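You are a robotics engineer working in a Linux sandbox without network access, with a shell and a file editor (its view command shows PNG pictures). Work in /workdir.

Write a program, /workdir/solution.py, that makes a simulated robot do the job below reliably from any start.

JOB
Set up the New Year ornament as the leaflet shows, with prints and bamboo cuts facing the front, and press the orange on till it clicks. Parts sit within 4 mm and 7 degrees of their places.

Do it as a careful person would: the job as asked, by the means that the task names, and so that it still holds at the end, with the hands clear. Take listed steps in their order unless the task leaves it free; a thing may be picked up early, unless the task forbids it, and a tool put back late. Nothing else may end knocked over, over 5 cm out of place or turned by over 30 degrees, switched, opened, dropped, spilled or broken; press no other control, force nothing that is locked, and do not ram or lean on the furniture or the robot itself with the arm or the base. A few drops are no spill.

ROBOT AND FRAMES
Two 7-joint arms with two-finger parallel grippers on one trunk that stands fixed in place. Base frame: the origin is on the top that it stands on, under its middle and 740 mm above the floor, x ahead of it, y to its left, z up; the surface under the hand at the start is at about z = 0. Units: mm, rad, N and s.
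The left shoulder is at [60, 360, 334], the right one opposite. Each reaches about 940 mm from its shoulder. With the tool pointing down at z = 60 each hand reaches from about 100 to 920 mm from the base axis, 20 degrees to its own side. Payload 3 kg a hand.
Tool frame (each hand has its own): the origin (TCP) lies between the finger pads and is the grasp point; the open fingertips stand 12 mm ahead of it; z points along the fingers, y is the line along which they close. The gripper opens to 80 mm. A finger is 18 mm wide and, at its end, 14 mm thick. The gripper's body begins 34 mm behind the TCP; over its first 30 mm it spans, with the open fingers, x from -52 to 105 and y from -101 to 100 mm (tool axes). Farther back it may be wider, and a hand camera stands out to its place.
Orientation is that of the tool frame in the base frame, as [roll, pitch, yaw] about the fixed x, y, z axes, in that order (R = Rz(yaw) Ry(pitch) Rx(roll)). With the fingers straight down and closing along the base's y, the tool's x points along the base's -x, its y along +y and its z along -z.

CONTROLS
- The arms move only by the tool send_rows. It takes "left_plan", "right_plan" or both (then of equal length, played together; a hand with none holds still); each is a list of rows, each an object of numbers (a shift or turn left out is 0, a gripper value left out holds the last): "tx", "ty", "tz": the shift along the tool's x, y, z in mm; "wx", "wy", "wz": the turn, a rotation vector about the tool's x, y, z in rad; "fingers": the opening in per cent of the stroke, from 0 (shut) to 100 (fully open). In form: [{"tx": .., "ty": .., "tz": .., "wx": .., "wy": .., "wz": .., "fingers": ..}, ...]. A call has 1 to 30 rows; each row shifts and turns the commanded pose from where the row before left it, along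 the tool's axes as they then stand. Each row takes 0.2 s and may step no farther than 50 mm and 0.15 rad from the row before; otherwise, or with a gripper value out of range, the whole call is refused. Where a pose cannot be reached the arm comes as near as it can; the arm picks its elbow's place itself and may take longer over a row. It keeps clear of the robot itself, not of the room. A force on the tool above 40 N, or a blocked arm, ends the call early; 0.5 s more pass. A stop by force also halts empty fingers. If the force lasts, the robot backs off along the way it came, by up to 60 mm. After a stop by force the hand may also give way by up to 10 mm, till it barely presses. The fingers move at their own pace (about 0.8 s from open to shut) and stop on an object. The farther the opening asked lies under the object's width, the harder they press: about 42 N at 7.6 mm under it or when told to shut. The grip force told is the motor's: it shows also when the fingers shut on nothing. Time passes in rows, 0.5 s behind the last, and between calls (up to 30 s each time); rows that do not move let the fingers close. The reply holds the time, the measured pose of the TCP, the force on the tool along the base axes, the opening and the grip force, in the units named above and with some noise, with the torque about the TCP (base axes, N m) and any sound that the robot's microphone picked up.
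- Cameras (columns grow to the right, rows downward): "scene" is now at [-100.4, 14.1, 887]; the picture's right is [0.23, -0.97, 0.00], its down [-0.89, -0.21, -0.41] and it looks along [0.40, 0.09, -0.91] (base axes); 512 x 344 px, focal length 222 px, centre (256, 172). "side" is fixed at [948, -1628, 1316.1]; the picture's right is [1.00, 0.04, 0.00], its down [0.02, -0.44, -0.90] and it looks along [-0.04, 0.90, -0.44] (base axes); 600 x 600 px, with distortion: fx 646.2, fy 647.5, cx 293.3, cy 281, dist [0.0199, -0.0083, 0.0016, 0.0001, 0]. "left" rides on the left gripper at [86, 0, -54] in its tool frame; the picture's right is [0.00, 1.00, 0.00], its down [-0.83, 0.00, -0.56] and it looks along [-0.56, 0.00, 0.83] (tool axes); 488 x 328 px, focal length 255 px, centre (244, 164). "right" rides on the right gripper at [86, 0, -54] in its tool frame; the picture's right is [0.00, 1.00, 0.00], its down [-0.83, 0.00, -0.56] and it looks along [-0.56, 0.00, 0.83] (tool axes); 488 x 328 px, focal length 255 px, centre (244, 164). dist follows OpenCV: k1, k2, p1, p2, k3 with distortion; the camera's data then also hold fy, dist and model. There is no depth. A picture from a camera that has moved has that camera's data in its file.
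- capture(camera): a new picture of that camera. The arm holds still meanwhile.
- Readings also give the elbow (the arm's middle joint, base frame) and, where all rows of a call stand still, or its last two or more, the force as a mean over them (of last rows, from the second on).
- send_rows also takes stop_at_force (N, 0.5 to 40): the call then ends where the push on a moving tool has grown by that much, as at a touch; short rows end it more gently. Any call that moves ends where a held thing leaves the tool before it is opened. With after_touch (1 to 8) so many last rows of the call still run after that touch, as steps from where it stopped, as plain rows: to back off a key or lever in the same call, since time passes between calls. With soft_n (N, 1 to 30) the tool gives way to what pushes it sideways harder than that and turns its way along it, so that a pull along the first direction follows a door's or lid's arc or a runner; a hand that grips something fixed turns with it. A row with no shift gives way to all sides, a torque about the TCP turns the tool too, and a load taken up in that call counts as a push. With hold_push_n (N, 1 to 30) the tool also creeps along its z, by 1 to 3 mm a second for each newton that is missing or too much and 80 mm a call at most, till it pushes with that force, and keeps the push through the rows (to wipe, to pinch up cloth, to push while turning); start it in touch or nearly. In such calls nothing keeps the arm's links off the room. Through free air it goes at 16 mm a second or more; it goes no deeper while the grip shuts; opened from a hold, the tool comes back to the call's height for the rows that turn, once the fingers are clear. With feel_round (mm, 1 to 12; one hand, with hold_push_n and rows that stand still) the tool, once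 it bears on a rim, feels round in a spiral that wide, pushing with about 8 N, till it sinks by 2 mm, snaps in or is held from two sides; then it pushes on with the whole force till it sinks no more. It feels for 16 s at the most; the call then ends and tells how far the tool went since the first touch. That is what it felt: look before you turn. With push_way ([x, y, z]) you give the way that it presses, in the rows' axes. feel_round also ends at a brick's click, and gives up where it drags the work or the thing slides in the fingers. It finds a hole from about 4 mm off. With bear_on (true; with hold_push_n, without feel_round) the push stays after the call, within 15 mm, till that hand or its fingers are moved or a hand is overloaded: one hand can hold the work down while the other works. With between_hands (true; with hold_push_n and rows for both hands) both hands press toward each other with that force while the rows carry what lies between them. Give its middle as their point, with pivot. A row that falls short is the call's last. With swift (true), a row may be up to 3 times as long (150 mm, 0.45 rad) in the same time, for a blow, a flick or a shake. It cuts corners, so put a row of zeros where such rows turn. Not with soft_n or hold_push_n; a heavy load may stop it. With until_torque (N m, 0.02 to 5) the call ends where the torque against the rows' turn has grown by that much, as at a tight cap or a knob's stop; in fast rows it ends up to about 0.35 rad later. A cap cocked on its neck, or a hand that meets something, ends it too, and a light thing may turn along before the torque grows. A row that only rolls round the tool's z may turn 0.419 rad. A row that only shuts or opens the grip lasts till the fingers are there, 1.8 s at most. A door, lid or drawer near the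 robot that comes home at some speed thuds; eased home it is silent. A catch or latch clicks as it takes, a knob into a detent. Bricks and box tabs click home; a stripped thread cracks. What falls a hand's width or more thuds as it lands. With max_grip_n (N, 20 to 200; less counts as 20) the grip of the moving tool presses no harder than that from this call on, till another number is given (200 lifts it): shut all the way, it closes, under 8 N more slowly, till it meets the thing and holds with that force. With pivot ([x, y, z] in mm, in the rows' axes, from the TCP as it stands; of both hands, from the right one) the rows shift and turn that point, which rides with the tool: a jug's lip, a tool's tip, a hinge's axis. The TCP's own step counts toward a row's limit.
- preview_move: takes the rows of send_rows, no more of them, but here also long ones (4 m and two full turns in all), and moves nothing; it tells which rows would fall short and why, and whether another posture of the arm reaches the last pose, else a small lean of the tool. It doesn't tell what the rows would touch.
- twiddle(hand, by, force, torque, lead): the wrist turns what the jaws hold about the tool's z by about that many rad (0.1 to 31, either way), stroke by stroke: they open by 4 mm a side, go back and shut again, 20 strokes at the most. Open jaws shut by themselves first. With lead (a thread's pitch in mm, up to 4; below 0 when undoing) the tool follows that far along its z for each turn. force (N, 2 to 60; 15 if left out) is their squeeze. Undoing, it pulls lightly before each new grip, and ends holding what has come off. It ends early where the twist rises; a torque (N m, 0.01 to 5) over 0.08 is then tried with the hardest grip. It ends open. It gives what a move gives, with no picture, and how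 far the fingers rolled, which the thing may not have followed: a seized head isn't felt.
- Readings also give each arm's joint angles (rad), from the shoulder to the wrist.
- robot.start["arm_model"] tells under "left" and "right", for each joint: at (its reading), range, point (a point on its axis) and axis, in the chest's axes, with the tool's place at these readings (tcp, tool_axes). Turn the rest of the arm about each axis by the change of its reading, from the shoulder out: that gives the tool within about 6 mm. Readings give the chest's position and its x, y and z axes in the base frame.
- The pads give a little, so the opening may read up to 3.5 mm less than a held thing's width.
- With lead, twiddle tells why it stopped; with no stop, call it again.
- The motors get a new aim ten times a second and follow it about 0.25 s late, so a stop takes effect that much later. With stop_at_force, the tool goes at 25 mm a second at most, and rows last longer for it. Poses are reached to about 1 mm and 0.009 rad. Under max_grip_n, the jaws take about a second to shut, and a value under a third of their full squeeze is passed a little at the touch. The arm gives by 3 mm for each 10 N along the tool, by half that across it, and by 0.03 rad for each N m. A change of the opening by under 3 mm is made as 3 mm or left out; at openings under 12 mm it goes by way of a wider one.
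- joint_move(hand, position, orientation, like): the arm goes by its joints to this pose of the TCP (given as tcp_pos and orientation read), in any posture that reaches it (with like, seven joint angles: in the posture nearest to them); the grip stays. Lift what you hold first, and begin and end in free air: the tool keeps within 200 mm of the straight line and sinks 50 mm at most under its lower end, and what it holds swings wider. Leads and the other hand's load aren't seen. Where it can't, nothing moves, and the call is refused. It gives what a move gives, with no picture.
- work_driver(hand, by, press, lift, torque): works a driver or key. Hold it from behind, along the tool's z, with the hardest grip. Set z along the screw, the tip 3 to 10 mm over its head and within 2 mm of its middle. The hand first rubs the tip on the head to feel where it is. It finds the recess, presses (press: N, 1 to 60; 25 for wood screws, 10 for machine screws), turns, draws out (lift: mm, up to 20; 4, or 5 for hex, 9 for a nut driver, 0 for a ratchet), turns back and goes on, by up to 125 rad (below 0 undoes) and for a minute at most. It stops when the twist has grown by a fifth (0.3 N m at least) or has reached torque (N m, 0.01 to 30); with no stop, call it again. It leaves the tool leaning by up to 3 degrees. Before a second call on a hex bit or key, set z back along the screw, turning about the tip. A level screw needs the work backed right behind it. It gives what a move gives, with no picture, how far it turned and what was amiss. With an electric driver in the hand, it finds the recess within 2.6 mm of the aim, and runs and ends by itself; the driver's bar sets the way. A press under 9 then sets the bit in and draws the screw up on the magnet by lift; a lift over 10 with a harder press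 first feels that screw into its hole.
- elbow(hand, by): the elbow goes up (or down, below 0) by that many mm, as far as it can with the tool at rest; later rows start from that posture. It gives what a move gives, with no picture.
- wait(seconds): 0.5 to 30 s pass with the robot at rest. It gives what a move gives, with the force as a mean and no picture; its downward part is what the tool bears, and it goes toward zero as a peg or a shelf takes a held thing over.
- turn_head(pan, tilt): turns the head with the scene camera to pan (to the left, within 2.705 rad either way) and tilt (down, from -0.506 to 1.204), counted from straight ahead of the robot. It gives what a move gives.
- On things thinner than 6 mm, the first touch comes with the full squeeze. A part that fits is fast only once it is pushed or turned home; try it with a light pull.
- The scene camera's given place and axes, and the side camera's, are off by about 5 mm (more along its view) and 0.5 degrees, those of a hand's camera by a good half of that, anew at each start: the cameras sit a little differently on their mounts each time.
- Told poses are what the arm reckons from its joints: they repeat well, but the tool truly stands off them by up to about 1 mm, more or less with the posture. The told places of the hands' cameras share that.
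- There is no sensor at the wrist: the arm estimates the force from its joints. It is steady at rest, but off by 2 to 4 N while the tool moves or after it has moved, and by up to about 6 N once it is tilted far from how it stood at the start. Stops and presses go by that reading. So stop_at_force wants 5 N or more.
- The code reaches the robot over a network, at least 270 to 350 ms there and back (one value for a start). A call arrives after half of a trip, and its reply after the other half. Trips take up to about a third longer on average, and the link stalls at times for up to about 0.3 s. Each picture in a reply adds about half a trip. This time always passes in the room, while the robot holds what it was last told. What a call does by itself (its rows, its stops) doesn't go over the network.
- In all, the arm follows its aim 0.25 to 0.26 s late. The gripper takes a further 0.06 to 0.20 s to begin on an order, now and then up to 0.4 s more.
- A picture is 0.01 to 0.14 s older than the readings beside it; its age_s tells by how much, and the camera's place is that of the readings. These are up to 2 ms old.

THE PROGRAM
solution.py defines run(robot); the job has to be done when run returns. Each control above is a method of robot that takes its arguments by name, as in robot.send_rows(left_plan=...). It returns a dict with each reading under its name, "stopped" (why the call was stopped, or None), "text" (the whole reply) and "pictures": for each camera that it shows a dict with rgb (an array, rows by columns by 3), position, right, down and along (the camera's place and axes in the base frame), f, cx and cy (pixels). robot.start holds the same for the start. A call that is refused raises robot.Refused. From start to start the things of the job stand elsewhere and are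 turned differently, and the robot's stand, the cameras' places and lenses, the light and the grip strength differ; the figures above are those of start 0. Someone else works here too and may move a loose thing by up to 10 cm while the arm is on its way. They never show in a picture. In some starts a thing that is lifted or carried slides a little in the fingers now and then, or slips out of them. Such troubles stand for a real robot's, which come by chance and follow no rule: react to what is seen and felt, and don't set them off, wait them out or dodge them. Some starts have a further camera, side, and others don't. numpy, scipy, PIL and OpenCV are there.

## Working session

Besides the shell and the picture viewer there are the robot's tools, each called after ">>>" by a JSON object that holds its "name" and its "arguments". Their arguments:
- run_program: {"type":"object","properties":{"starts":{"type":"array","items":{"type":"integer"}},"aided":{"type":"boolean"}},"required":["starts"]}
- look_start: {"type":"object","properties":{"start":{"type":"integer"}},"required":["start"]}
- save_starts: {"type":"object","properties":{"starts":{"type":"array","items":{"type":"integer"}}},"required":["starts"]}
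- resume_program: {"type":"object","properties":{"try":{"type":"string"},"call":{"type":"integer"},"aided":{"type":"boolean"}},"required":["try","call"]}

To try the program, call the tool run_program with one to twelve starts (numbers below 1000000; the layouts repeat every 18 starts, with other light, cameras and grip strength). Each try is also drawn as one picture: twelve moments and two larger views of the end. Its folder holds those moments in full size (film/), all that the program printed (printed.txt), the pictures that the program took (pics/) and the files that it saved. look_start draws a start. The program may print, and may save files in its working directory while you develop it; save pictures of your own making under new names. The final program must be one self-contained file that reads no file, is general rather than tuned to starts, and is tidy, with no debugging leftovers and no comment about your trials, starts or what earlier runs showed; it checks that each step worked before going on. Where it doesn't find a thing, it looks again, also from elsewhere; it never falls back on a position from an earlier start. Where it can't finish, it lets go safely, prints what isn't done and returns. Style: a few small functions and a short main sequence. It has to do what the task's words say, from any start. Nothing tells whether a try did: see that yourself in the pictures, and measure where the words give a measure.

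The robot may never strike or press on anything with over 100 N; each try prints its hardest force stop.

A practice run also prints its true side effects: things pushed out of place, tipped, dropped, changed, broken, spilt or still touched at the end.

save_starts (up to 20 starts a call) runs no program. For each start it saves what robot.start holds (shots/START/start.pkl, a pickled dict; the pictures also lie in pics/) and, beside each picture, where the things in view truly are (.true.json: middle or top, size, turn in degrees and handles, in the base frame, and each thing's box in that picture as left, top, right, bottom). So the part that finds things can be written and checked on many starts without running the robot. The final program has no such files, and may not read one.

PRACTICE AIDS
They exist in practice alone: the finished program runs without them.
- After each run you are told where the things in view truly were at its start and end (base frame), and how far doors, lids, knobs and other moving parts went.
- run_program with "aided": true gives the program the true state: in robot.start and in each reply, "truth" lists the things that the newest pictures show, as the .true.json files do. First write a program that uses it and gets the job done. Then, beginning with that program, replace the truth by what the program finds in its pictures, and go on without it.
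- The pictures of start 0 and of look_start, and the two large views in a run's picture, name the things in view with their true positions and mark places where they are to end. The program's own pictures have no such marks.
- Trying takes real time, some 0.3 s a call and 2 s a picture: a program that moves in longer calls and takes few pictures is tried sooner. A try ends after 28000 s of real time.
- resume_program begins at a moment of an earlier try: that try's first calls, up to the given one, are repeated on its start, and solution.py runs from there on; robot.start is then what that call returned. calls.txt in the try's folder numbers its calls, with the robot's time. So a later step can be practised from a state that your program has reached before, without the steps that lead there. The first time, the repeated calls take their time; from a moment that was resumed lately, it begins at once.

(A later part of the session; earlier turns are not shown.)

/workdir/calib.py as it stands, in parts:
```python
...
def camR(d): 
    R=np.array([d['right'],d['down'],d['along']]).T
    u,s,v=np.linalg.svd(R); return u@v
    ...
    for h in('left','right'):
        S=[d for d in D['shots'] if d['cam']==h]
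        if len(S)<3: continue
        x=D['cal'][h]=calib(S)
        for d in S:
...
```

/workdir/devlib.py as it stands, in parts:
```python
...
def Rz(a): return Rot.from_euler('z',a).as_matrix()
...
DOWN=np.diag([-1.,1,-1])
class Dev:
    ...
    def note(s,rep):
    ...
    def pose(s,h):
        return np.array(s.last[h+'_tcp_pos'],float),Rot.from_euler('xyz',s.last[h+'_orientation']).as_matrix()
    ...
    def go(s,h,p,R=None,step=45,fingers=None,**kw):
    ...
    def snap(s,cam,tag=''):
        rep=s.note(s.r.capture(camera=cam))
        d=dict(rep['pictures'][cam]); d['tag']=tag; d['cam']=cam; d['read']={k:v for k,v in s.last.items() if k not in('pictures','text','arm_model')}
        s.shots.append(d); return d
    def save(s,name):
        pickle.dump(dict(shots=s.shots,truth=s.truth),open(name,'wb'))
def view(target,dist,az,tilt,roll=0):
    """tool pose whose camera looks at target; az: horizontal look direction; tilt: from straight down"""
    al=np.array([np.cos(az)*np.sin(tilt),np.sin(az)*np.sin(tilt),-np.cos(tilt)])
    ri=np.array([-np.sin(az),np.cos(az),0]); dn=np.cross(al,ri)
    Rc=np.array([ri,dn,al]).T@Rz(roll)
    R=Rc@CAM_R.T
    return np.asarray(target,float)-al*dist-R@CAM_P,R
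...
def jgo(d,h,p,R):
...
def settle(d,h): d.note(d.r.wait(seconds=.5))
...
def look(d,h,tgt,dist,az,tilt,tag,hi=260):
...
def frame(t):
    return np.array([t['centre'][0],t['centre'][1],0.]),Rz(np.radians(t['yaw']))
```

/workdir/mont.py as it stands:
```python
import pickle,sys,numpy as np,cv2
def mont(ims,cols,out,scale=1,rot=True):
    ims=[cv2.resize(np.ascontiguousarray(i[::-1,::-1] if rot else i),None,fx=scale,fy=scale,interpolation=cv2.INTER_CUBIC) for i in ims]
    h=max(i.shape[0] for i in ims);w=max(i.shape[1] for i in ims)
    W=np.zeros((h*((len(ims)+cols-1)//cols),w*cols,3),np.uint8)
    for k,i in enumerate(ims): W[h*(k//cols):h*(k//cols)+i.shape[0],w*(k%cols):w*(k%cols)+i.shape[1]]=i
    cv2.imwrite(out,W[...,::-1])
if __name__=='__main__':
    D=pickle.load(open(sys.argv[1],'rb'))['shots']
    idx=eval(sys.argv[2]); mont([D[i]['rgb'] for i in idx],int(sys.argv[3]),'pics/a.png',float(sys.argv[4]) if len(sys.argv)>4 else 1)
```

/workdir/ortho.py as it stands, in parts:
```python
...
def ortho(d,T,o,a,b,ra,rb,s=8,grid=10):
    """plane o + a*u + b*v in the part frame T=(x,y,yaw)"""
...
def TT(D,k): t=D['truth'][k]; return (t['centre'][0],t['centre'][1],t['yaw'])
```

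View /workdir/pics/a.png

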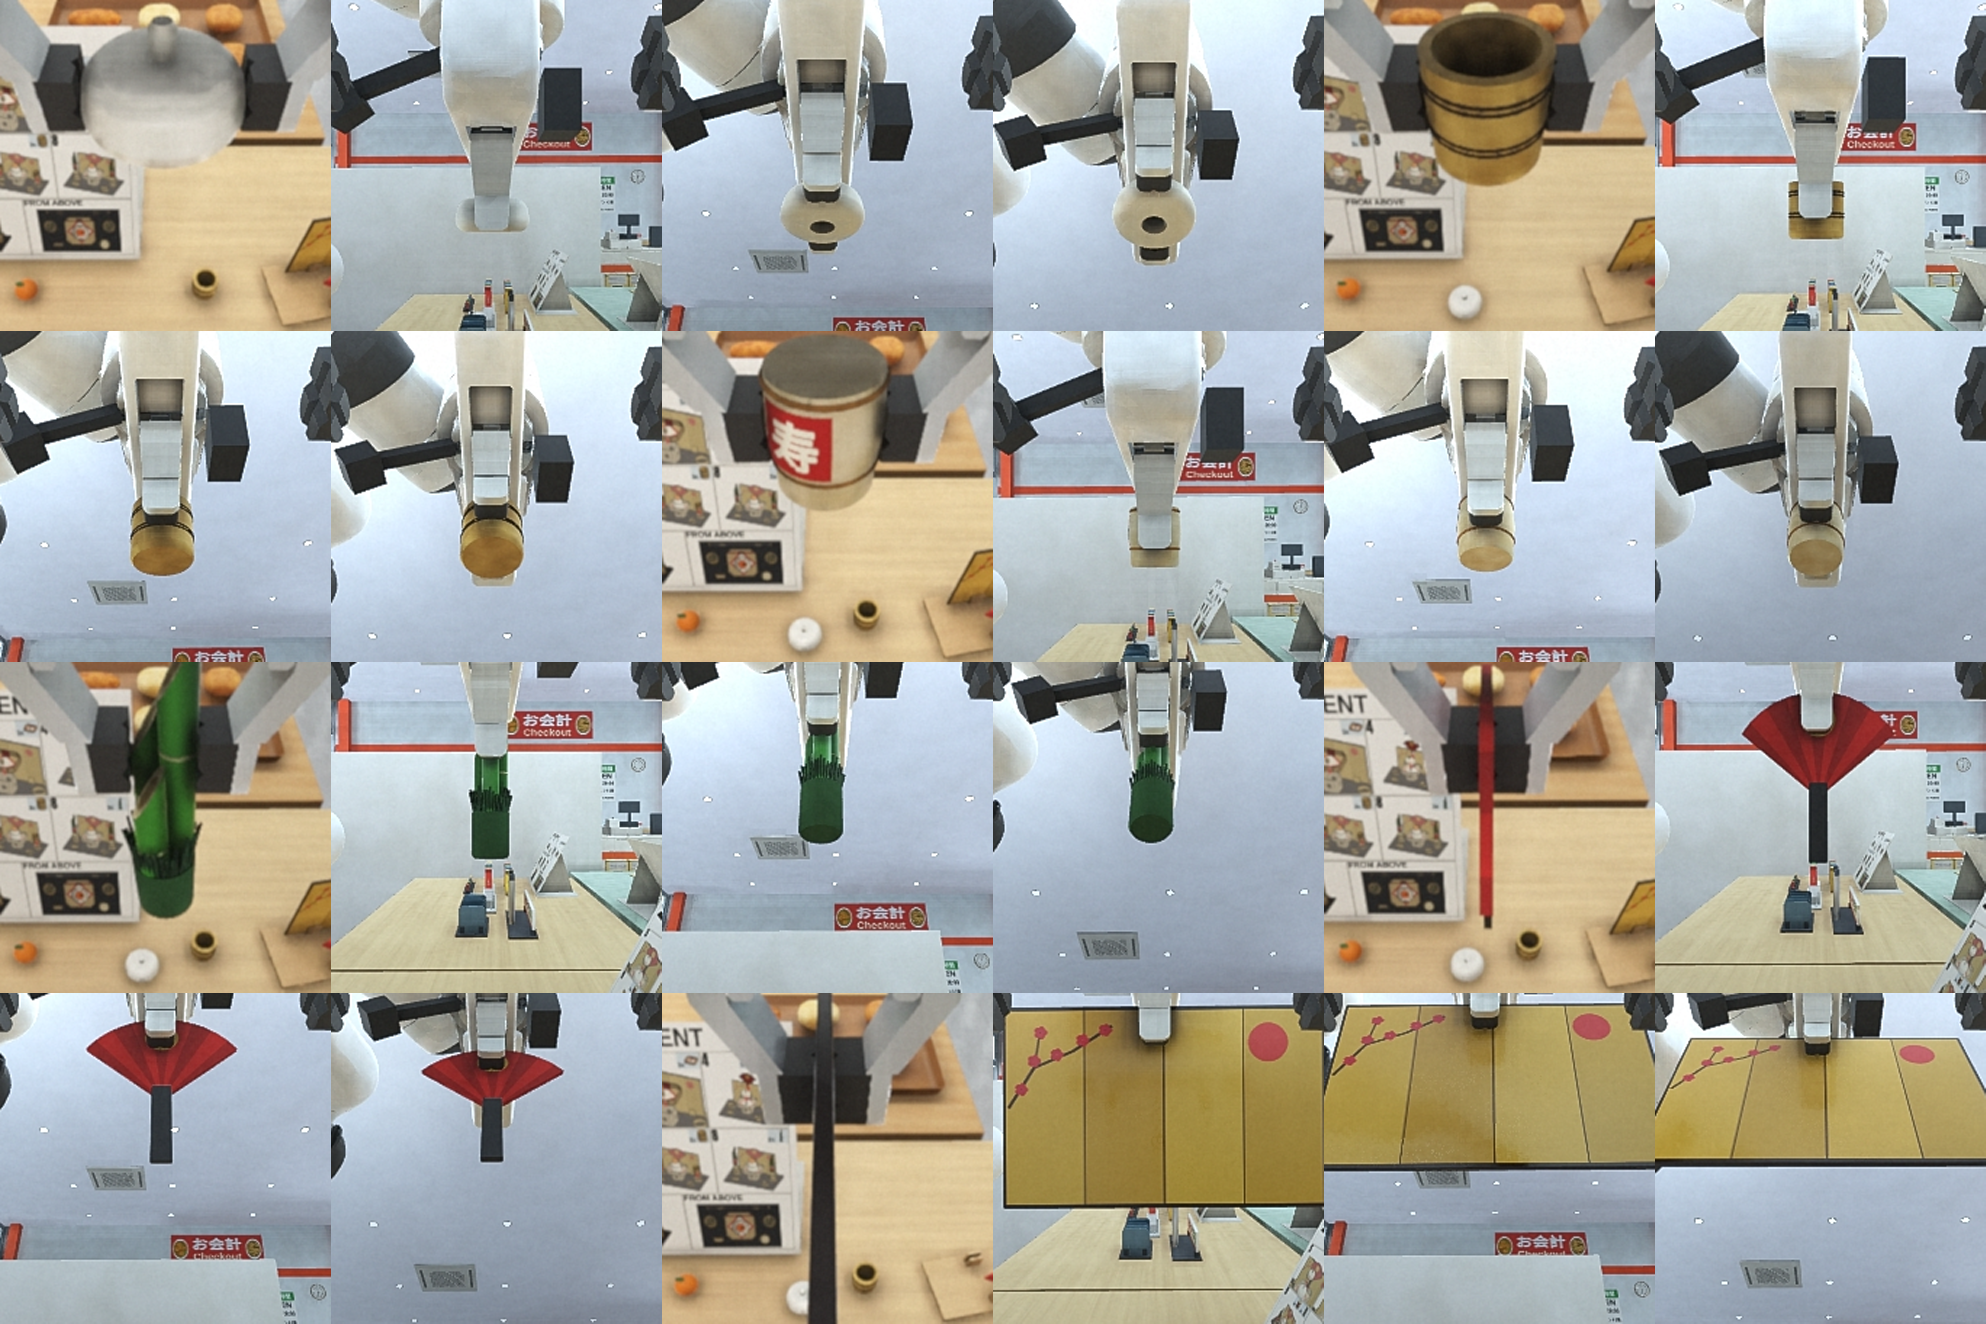

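```bash
cd /workdir; python - <<'E'
from ortho import *
from mont import mont
from calib import camR
from scipy.spatial.transform import Rotation as Rot
D=pickle.load(open('/workdir/runs/007_start9/ex1.pkl','rb'));S=D['shots']
for d in S: d['P']=d['position'];d['R']=camR(d)
pickle.dump(D,open('/workdir/runs/007_start9/ex1.pkl','wb'))
def prof(i,z,r,h,s):
    p=np.array(S[i]['read']['left_tcp_pos'])
    return ortho(S[i],(p[0],p[1],0),(0,0,p[2]-z),(1,0,0),(0,0,1),(-r,r),(-5,h),s,5)
mont([prof(50,92,55,110,6),prof(44,72,25,110,6)],2,'pics/a.png',1,False)
D=pickle.load(open('/workdir/runs/005_start12/ex1.pkl','rb'));S5=D['shots']
def side(D,i,k,r,h,s):
    T=TT(D,k); d=D['shots'][i]; v=np.array(T[:2])-d['P'][:2]; az=np.degrees(np.arctan2(v[1],v[0]))
    print(k,i,'dist',np.linalg.norm(v).round(),'h',d['P'][2].round())
    return ortho(d,(T[0],T[1],az-90),(0,0,0),(1,0,0),(0,0,1),(-r,r),(-12,h),s,5)
D6=pickle.load(open('/workdir/runs/006_start4/ex1.pkl','rb'))
mont([side(D,23,'small mochi',32,50,10),side(D,13,'large mochi',32,50,10),side(D,59,'toy orange',32,50,10),side(D6,21,'straw tub0',32,50,10),side(D6,18,'sake barrel',32,50,10),prof(38,24,32,57,10)],3,'pics/b.png',1,False)
E
```

```text
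small mochi 23 dist 110.0 h 70.0
large mochi 13 dist 162.0 h 70.0
toy orange 59 dist 109.0 h 154.0
straw tub0 21 dist 104.0 h 87.0
sake barrel 18 dist 103.0 h 89.0
```

View /workdir/pics/a.png

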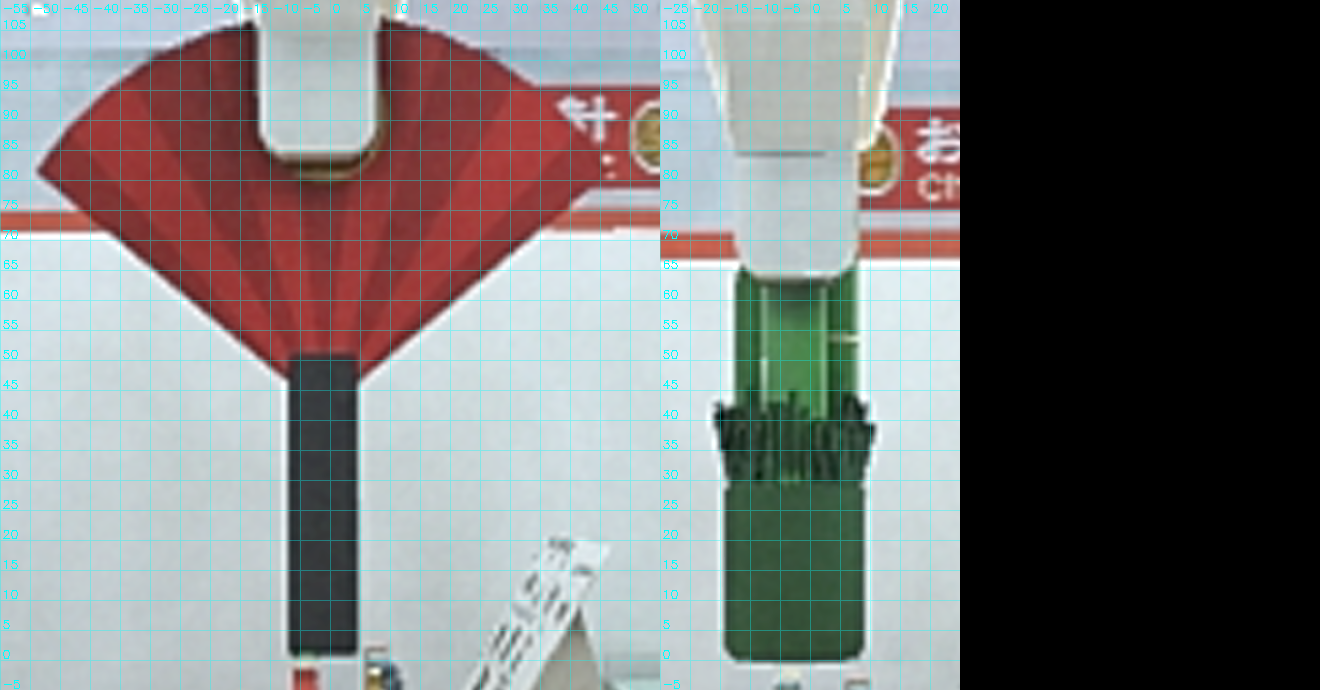

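View /workdir/pics/b.png

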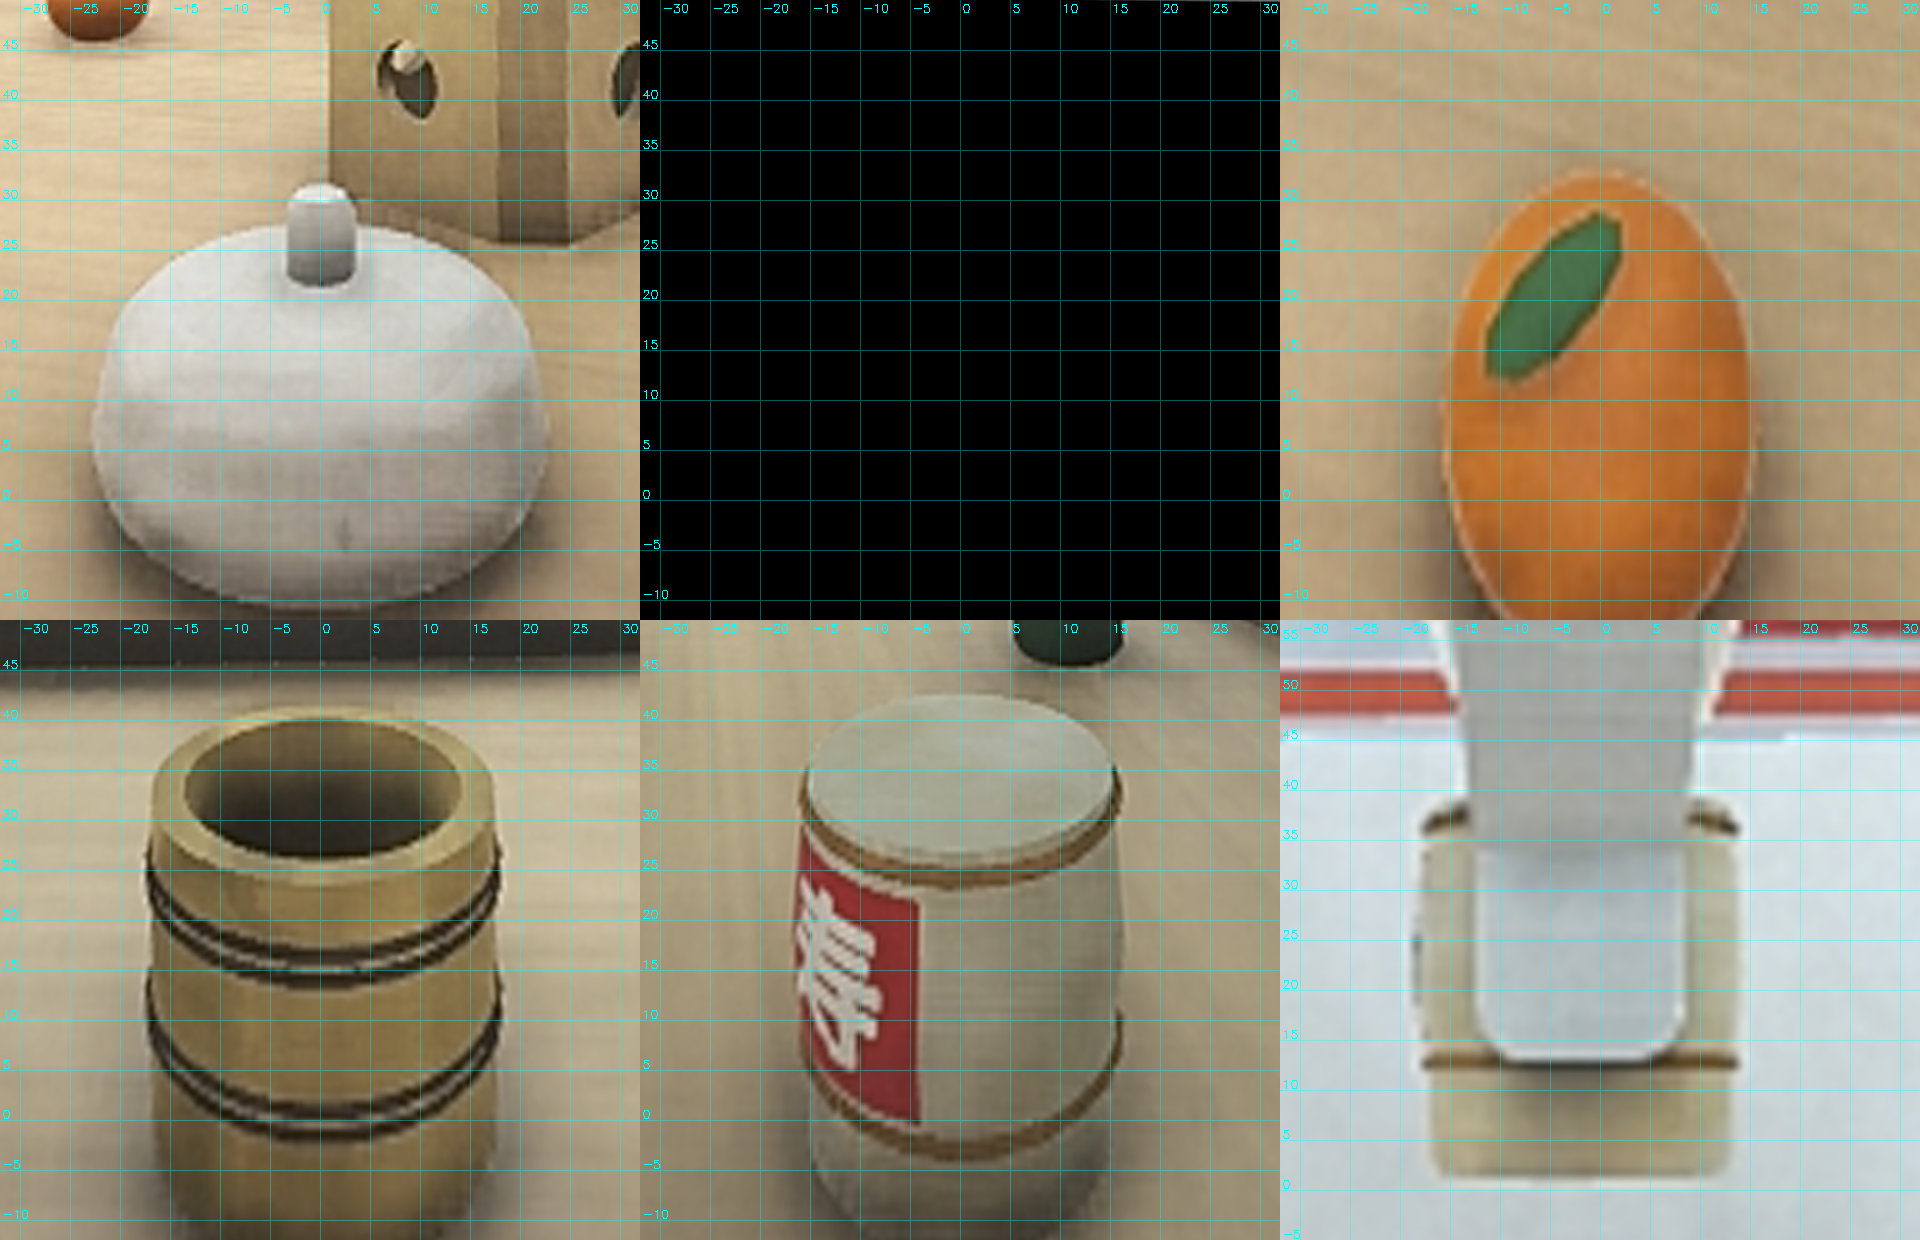

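```bash
cd /workdir; cat > solution.py <<'E'
import sys,os
sys.path.insert(0,'/workdir')
from devlib import *
G={'offering tray':(29,35),'large mochi':(14,78)}
def grip(d,h,w,**kw):
    r=d.note(d.r.send_rows(**{h+'_plan':[{'fingers':w/.8}]},**kw)); return r
def run(robot):
    d=Dev(robot)
    jgo(d,'right',[300,-600,330],DOWN)
    jgo(d,'left',[400,400,330],DOWN); d.snap('left','x')
    T=dict(d.truth)
    h='left'
    for k in('offering tray','large mochi','toy orange'):
        c=np.array(T[k]['centre'])
        for az,tilt in[(0,0),(0,50),(-1.3,50),(1.3,50),(0,85),(.8,80),(-.8,80)]:
            look(d,h,c,125,az,tilt,k)
    q,Q=d.pose(h); d.go(h,[q[0],q[1],300]); jgo(d,'left',[400,400,330],DOWN)
    c=np.array(T['leaflet']['centre'])
    for az,tilt in[(0,30),(.6,40),(1.2,50),(-.3,55),(.4,0)]:
        look(d,'right',c+[-60,-150,-60],300,az,tilt,'leaflet',300)
    for k in('bamboo bundle0','bamboo bundle1'):
        c=np.array(T[k]['centre'])+[0,0,25]
        for az,tilt in[(0,0),(0,75),(-1.2,70),(1.2,70),(.6,80)]:
            look(d,'right',c,115,az,tilt,k)
    q,Q=d.pose('right'); d.go('right',[q[0],q[1],300]);jgo(d,'right',[300,-600,330],DOWN)
    for k,(z,w) in G.items():
        t=T[k]; o,B=frame(t); yaw=np.radians(t['yaw'])
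        per={'offering tray':np.pi/2}.get(k,np.pi)
        yaw=(yaw+per/2)%per-per/2
        if k in('large mochi',): yaw=0
        R=Rz(yaw)@DOWN
        jgo(d,h,o+[0,0,300],R); grip(d,h,w)
        d.go(h,o+[0,0,z+20],R); settle(d,h); d.snap(h,'pre '+k)
        r=d.go(h,o+[0,0,z],R,stop_at_force=8)
        r=grip(d,h,0,max_grip_n=25); print(k,'width',r[h+'_gripper_width'],r[h+'_finger_force'],d.pose(h)[0]-o,r[h+'_wrist_force'])
        d.go(h,o+[0,0,z+30],R,step=10); d.go(h,o+[0,0,300],R)
        S=np.array([400,50,420.]); jgo(d,h,S,DOWN); settle(d,h); d.snap(h,'own '+k)
        for tl,dist in((90,230),(120,190),(140,170)):
            p,Q=view(S-[0,0,z*.8],dist,np.pi/2,np.radians(tl)); jgo(d,'right',p,Q)
            settle(d,h); d.snap('right','held '+k)
        jgo(d,'right',[300,-600,330],DOWN)
        jgo(d,h,o+[0,0,300],R); d.go(h,o+[0,0,z+30],R); r=d.go(h,o+[0,0,z],R,stop_at_force=8); print(r['stopped'])
        grip(d,h,w); d.go(h,o+[0,0,300],R)
    d.save('ex1.pkl')
E
sed -i "s/        S=\[d for d in D\['shots'\] if d\['cam'\]==h\]/        S=[d for d in D['shots'] if d['cam']==h]; C=[d for d in S if d['tag'][:4] not in('held','own ','grip','own')]/; s/calib(S)$/calib(C)/" calib.py
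```

```text
(no output)
```

>>> {"name": "run_program", "arguments": {"starts": [14], "aided": true}}

```text
start 14: the program ran to its end; ended at 230 s after 137 calls; force stops 0; side effects: none; picture: runs/008_start14/film.png
truly, at the start (base frame, mm): lacquer board middle [357.0, -121.0, 16.0], turned 8.0 degrees; offering stand foot middle [200.0, 58.0, 22.0], turned 104.0 degrees; offering tray middle [418.0, 266.0, 15.0], turned -113.0 degrees; large mochi middle [511.0, 97.0, 17.0], turned -157.0 degrees; small mochi middle [249.0, 212.0, 15.0], turned 32.0 degrees; straw tub middle [203.0, -354.0, 17.0], turned 108.0 degrees; bamboo bundle middle [300.0, -344.0, 50.0], turned -29.0 degrees; straw tub middle [260.0, -544.0, 17.0], turned -3.0 degrees; bamboo bundle middle [275.0, -409.0, 50.0], turned -140.0 degrees; sake barrel middle [182.0, -544.0, 18.0], turned 143.0 degrees; gold screen middle [488.0, -381.0, 71.0], turned -98.0 degrees; red fan middle [436.0, -323.0, 61.0], turned -98.0 degrees; greeting plaque middle [420.0, -432.0, 41.0], turned -98.0 degrees; toy orange middle [307.0, 67.0, 12.0], turned -58.0 degrees; leaflet middle [702.0, 88.0, 133.0], turned -89.0 degrees; ornament holder middle [458.0, -377.0, 14.0], turned -98.0 degrees
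truly, at the end (base frame, mm): lacquer board middle [357.0, -121.0, 16.0], turned 8.0 degrees; offering stand foot middle [200.0, 58.0, 22.0], turned 104.0 degrees; offering tray middle [417.0, 267.0, 15.0], turned -113.0 degrees; large mochi middle [511.0, 97.0, 17.0], turned -156.0 degrees; small mochi middle [249.0, 212.0, 15.0], turned 32.0 degrees; straw tub middle [203.0, -354.0, 17.0], turned 108.0 degrees; bamboo bundle middle [300.0, -344.0, 50.0], turned -29.0 degrees; straw tub middle [260.0, -544.0, 17.0], turned -3.0 degrees; bamboo bundle middle [275.0, -409.0, 50.0], turned -140.0 degrees; sake barrel middle [182.0, -544.0, 18.0], turned 143.0 degrees; gold screen middle [488.0, -381.0, 71.0], turned -98.0 degrees; red fan middle [436.0, -323.0, 61.0], turned -98.0 degrees; greeting plaque middle [420.0, -432.0, 41.0], turned -98.0 degrees; toy orange middle [307.0, 67.0, 12.0], turned -58.0 degrees; leaflet middle [702.0, 88.0, 133.0], turned -89.0 degrees; ornament holder middle [458.0, -377.0, 14.0], turned -98.0 degrees
jm right [ 300 -600  330] dq 0.006 err 0.7 t 1.3 None
jm left [400 400 330] dq 0.006 err 0.4 t 2.9 None
jm left [420. 266. 260.] dq 0.017 err 0.5 t 2.3 None
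jm left [418. 264. 260.] dq 0.034 err 0.5 t 3.6 None
jm left [418. 268. 260.] dq 0.022 err 0.7 t 4.7 None
jm left [394. 241. 260.] dq 0.019 err 0.4 t 1.6 None
no ik left [394.13766762 290.56957748 260.        ]
jm left [513.  97. 260.] dq 0.022 err 0.6 t 3.3 None
jm left [348.  67. 260.] dq 0.036 err 0.6 t 2.2 None
jm left [309.  67. 260.] dq 0.013 err 0.2 t 2.1 None
jm left [307.  65. 260.] dq 0.007 err 0.4 t 4.0 None
jm left [307.  69. 260.] dq 0.054 err 0.5 t 4.5 None
refused it found no way there; nothing moved
jm left [400 400 330] dq 0.004 err 0.3 t 3.5 None
jm right [574. -62. 300.] dq 0.011 err 0.7 t 3.4 None
jm right [ 558. -120.  300.] dq 0.02 err 0.5 t 2.0 None
jm right [ 594. -185.  300.] dq 0.018 err 0.1 t 2.4 None
jm right [502. -19. 300.] dq 0.101 err 0.5 t 4.4 None
jm right [ 341. -344.  260.] dq 0.004 err 0.8 t 2.9 None
no ik right [ 297.56682589 -337.74150727  260.        ]
jm right [ 316. -409.  260.] dq 0.007 err 0.8 t 1.4 None
no ik right [ 272.56682589 -402.74150727  260.        ]
no ik right [ 262.9880423 -417.2178224  260.       ]
jm right [ 300 -600  330] dq 0.006 err 0.6 t 1.9 None
jm left [418. 266. 300.] dq 0.006 err 0.5 t 1.5 None
offering tray width 10.4 22.3 [ 0.4 -0.3 28.9] [0.6, -0.2, 2.8]
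jm left [400.  50. 420.] dq 0.017 err 0.8 t 2.2 None
jm right [400. -87. 437.] dq 0.002 err 0.6 t 3.3 None
jm right [400. -54. 384.] dq 0.008 err 0.2 t 2.5 None
jm right [400. -31. 364.] dq 0.007 err 0.5 t 2.0 None
jm right [ 300 -600  330] dq 0.012 err 0.8 t 4.5 None
jm left [418. 266. 300.] dq 0.004 err 0.2 t 2.3 None
None
jm left [511.  97. 300.] dq 0.019 err 1.3 t 2.8 None
large mochi width 56.8 21.8 [ 0.1  0.4 14.2] [0.1, 1.0, 3.1]
jm left [400.  50. 420.] dq 0.054 err 0.7 t 1.6 None
jm right [400. -87. 449.] dq 0.016 err 0.4 t 3.3 None
jm right [400. -54. 396.] dq 0.004 err 0.4 t 2.5 None
jm right [400. -31. 376.] dq 0.004 err 0.3 t 2.1 None
jm right [ 300 -600  330] dq 0.008 err 0.3 t 4.5 None
jm left [511.  97. 300.] dq 0.039 err 0.7 t 1.6 None
None
```

```bash
cd /workdir; python calib.py runs/008_start14/ex1.pkl; python -c "
import pickle
D=pickle.load(open('runs/008_start14/ex1.pkl','rb'))['shots']
print([(i,d['tag'][:18]) for i,d in enumerate(D)])
from mont import mont
mont([d['rgb'] for d in D if d['tag'][:3] in('pre','own','hel','lea') ]+[D[4]['rgb'],D[6]['rgb']],4,'pics/a.png',1)
"
```

```text
418 68 rms 0.33784779063579834 [ 4.71  3.06 -0.02] [ 0.337 -0.131 -0.133]
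  free 0.3254438516149556 [ 4.94  3.74 -0.06] [-0.298 -0.706 -0.111] [ 1.43 -2.13  3.77]
550 373 rms 0.28639224877690284 [  1.72   0.28 -10.43] [-0.568 -0.513  0.599]
  free 0.28515202970403425 [  1.5   -0.14 -11.53] [-0.318 -0.553  0.583] [ 0.68 -0.4  -1.55]
[(0, 'x'), (1, 'offering tray'), (2, 'offering tray'), (3, 'offering tray'), (4, 'offering tray'), (5, 'large mochi'), (6, 'toy orange'), (7, 'toy orange'), (8, 'toy orange'), (9, 'toy orange'), (10, 'leaflet'), (11, 'leaflet'), (12, 'leaflet'), (13, 'leaflet'), (14, 'bamboo bundle0'), (15, 'bamboo bundle1'), (16, 'pre offering tray'), (17, 'own offering tray'), (18, 'held offering tray'), (19, 'held offering tray'), (20, 'held offering tray'), (21, 'pre large mochi'), (22, 'own large mochi'), (23, 'held large mochi'), (24, 'held large mochi'), (25, 'held large mochi')]
```

View /workdir/pics/a.png

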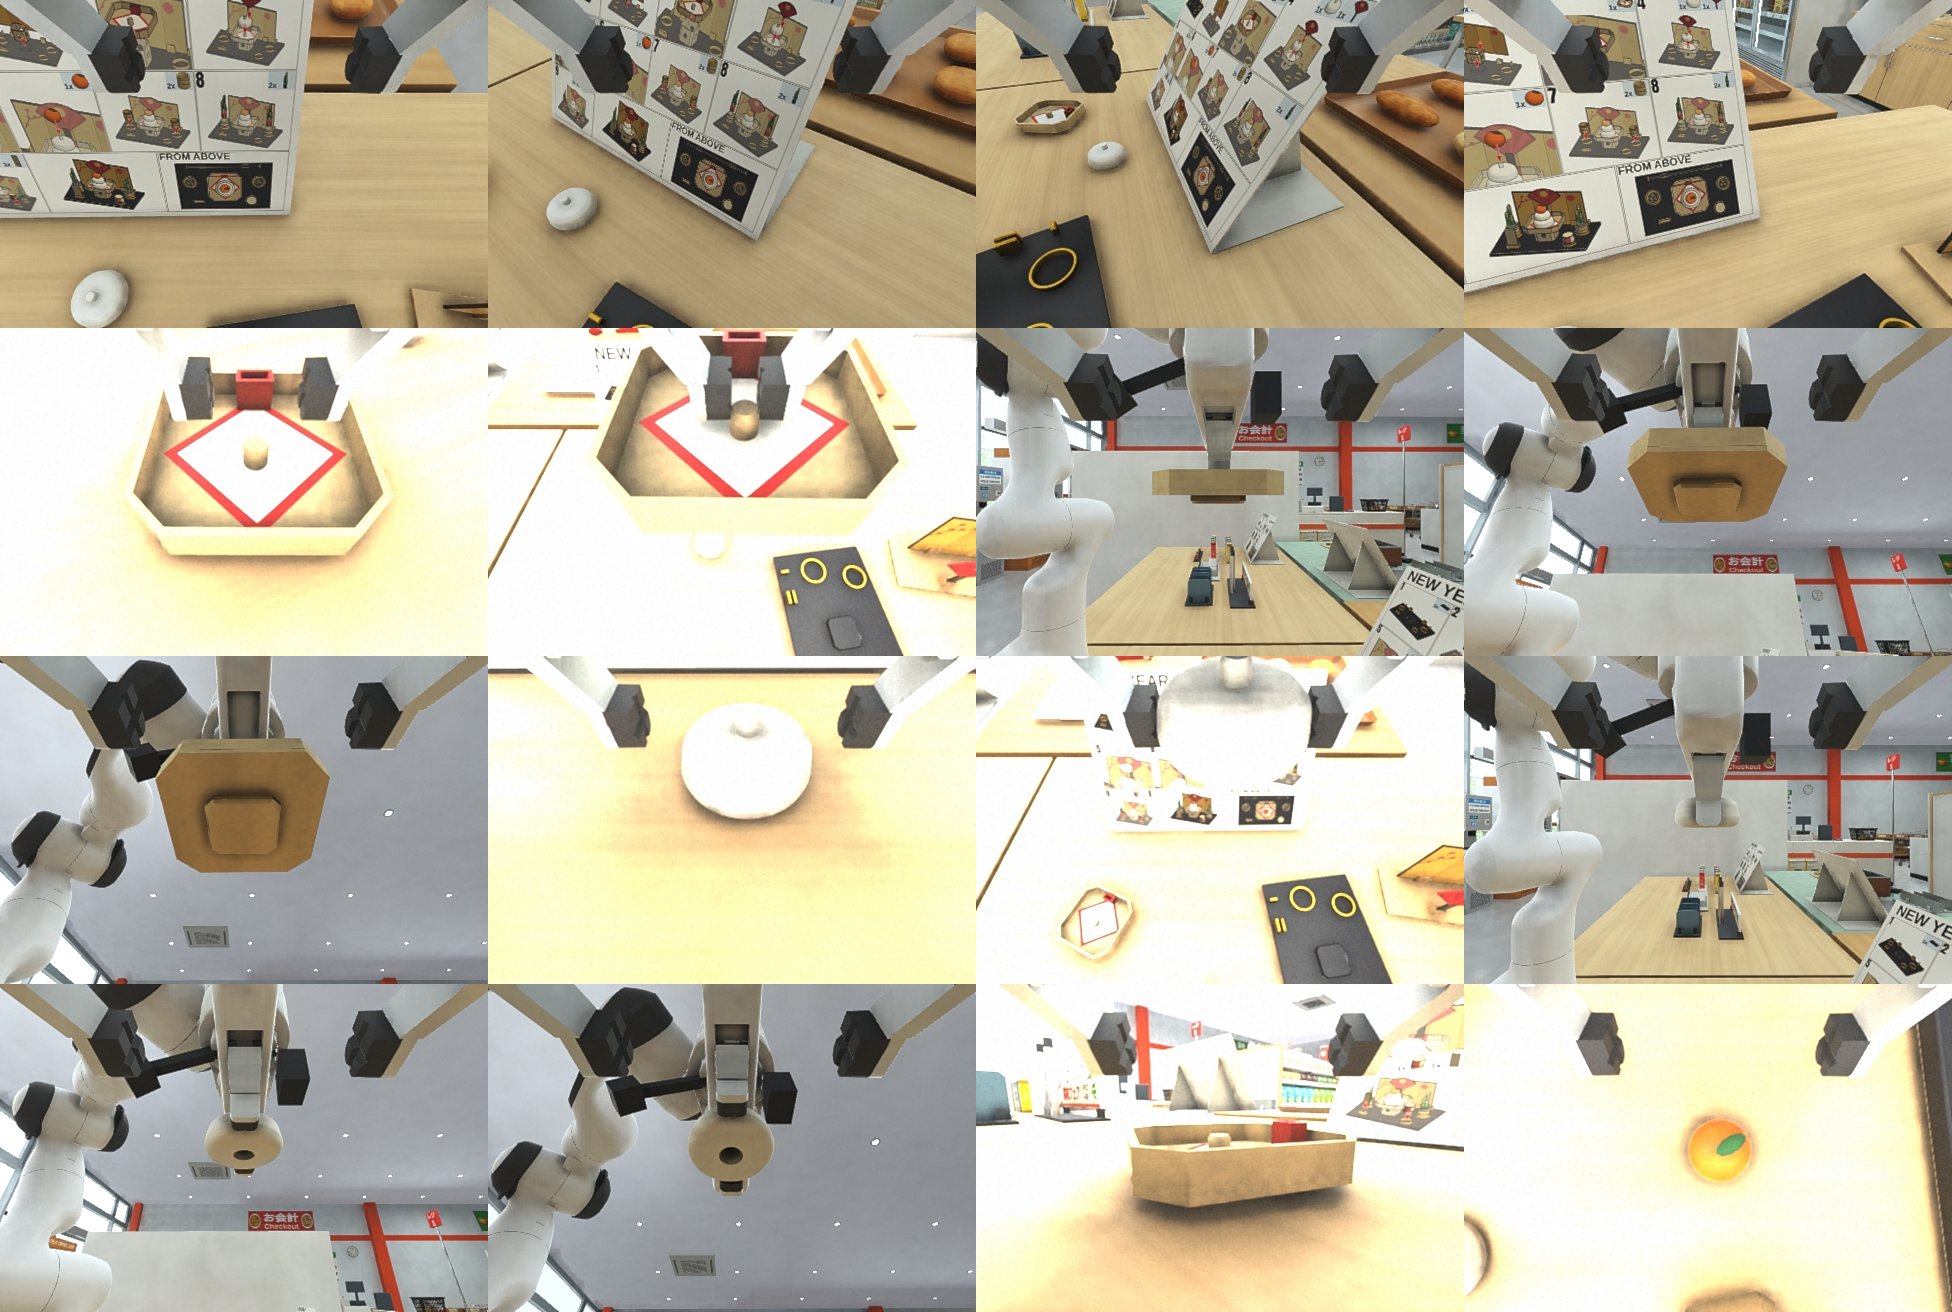

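>>> {"name": "save_starts", "arguments": {"starts": [18,19,20,21,22,23,24,25,26,27,28,29,30,31,32,33,34,35,50,68]}}

```text
shots/18: start.pkl, pics/000_scene.true.json, pics/000_right.true.json, pics/000_left.true.json, pics/000_side.true.json
shots/19: start.pkl, pics/000_scene.true.json, pics/000_right.true.json, pics/000_left.true.json, pics/000_side.true.json
shots/20: start.pkl, pics/000_scene.true.json, pics/000_right.true.json, pics/000_left.true.json, pics/000_side.true.json
shots/21: start.pkl, pics/000_scene.true.json, pics/000_right.true.json, pics/000_left.true.json, pics/000_side.true.json
shots/22: start.pkl, pics/000_scene.true.json, pics/000_right.true.json, pics/000_left.true.json, pics/000_side.true.json
shots/23: start.pkl, pics/000_scene.true.json, pics/000_right.true.json, pics/000_left.true.json, pics/000_side.true.json
shots/24: start.pkl, pics/000_scene.true.json, pics/000_right.true.json, pics/000_left.true.json, pics/000_side.true.json
shots/25: start.pkl, pics/000_scene.true.json, pics/000_right.true.json, pics/000_left.true.json, pics/000_side.true.json
shots/26: start.pkl, pics/000_scene.true.json, pics/000_right.true.json, pics/000_left.true.json, pics/000_side.true.json
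shots/27: start.pkl, pics/000_scene.true.json, pics/000_right.true.json, pics/000_left.true.json, pics/000_side.true.json
shots/28: start.pkl, pics/000_scene.true.json, pics/000_right.true.json, pics/000_left.true.json, pics/000_side.true.json
shots/29: start.pkl, pics/000_scene.true.json, pics/000_right.true.json, pics/000_left.true.json, pics/000_side.true.json
shots/30: start.pkl, pics/000_scene.true.json, pics/000_right.true.json, pics/000_left.true.json, pics/000_side.true.json
shots/31: start.pkl, pics/000_scene.true.json, pics/000_right.true.json, pics/000_left.true.json, pics/000_side.true.json
shots/32: start.pkl, pics/000_scene.true.json, pics/000_right.true.json, pics/000_left.true.json, pics/000_side.true.json
shots/33: start.pkl, pics/000_scene.true.json, pics/000_right.true.json, pics/000_left.true.json, pics/000_side.true.json
shots/34: start.pkl, pics/000_scene.true.json, pics/000_right.true.json, pics/000_left.true.json, pics/000_side.true.json
shots/35: start.pkl, pics/000_scene.true.json, pics/000_right.true.json, pics/000_left.true.json, pics/000_side.true.json
shots/50: start.pkl, pics/000_scene.true.json, pics/000_right.true.json, pics/000_left.true.json
shots/68: start.pkl, pics/000_scene.true.json, pics/000_right.true.json, pics/000_left.true.json, pics/000_side.true.json
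```

>>> {"name": "save_starts", "arguments": {"starts": [36,37,38,39,40,41,42,43,44,45,46,47,48,49,51,52,53,54,55,56]}}

```text
shots/36: start.pkl, pics/000_scene.true.json, pics/000_right.true.json, pics/000_left.true.json, pics/000_side.true.json
shots/37: start.pkl, pics/000_scene.true.json, pics/000_right.true.json, pics/000_left.true.json, pics/000_side.true.json
shots/38: start.pkl, pics/000_scene.true.json, pics/000_right.true.json, pics/000_left.true.json, pics/000_side.true.json
shots/39: start.pkl, pics/000_scene.true.json, pics/000_right.true.json, pics/000_left.true.json, pics/000_side.true.json
shots/40: start.pkl, pics/000_scene.true.json, pics/000_right.true.json, pics/000_left.true.json, pics/000_side.true.json
shots/41: start.pkl, pics/000_scene.true.json, pics/000_right.true.json, pics/000_left.true.json, pics/000_side.true.json
shots/42: start.pkl, pics/000_scene.true.json, pics/000_right.true.json, pics/000_left.true.json, pics/000_side.true.json
shots/43: start.pkl, pics/000_scene.true.json, pics/000_right.true.json, pics/000_left.true.json, pics/000_side.true.json
shots/44: start.pkl, pics/000_scene.true.json, pics/000_right.true.json, pics/000_left.true.json, pics/000_side.true.json
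shots/45: start.pkl, pics/000_scene.true.json, pics/000_right.true.json, pics/000_left.true.json, pics/000_side.true.json
shots/46: start.pkl, pics/000_scene.true.json, pics/000_right.true.json, pics/000_left.true.json, pics/000_side.true.json
shots/47: start.pkl, pics/000_scene.true.json, pics/000_right.true.json, pics/000_left.true.json, pics/000_side.true.json
shots/48: start.pkl, pics/000_scene.true.json, pics/000_right.true.json, pics/000_left.true.json, pics/000_side.true.json
shots/49: start.pkl, pics/000_scene.true.json, pics/000_right.true.json, pics/000_left.true.json, pics/000_side.true.json
shots/51: start.pkl, pics/000_scene.true.json, pics/000_right.true.json, pics/000_left.true.json, pics/000_side.true.json
shots/52: start.pkl, pics/000_scene.true.json, pics/000_right.true.json, pics/000_left.true.json, pics/000_side.true.json
shots/53: start.pkl, pics/000_scene.true.json, pics/000_right.true.json, pics/000_left.true.json, pics/000_side.true.json
shots/54: start.pkl, pics/000_scene.true.json, pics/000_right.true.json, pics/000_left.true.json, pics/000_side.true.json
shots/55: start.pkl, pics/000_scene.true.json, pics/000_right.true.json, pics/000_left.true.json, pics/000_side.true.json
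shots/56: start.pkl, pics/000_scene.true.json, pics/000_right.true.json, pics/000_left.true.json, pics/000_side.true.json
```

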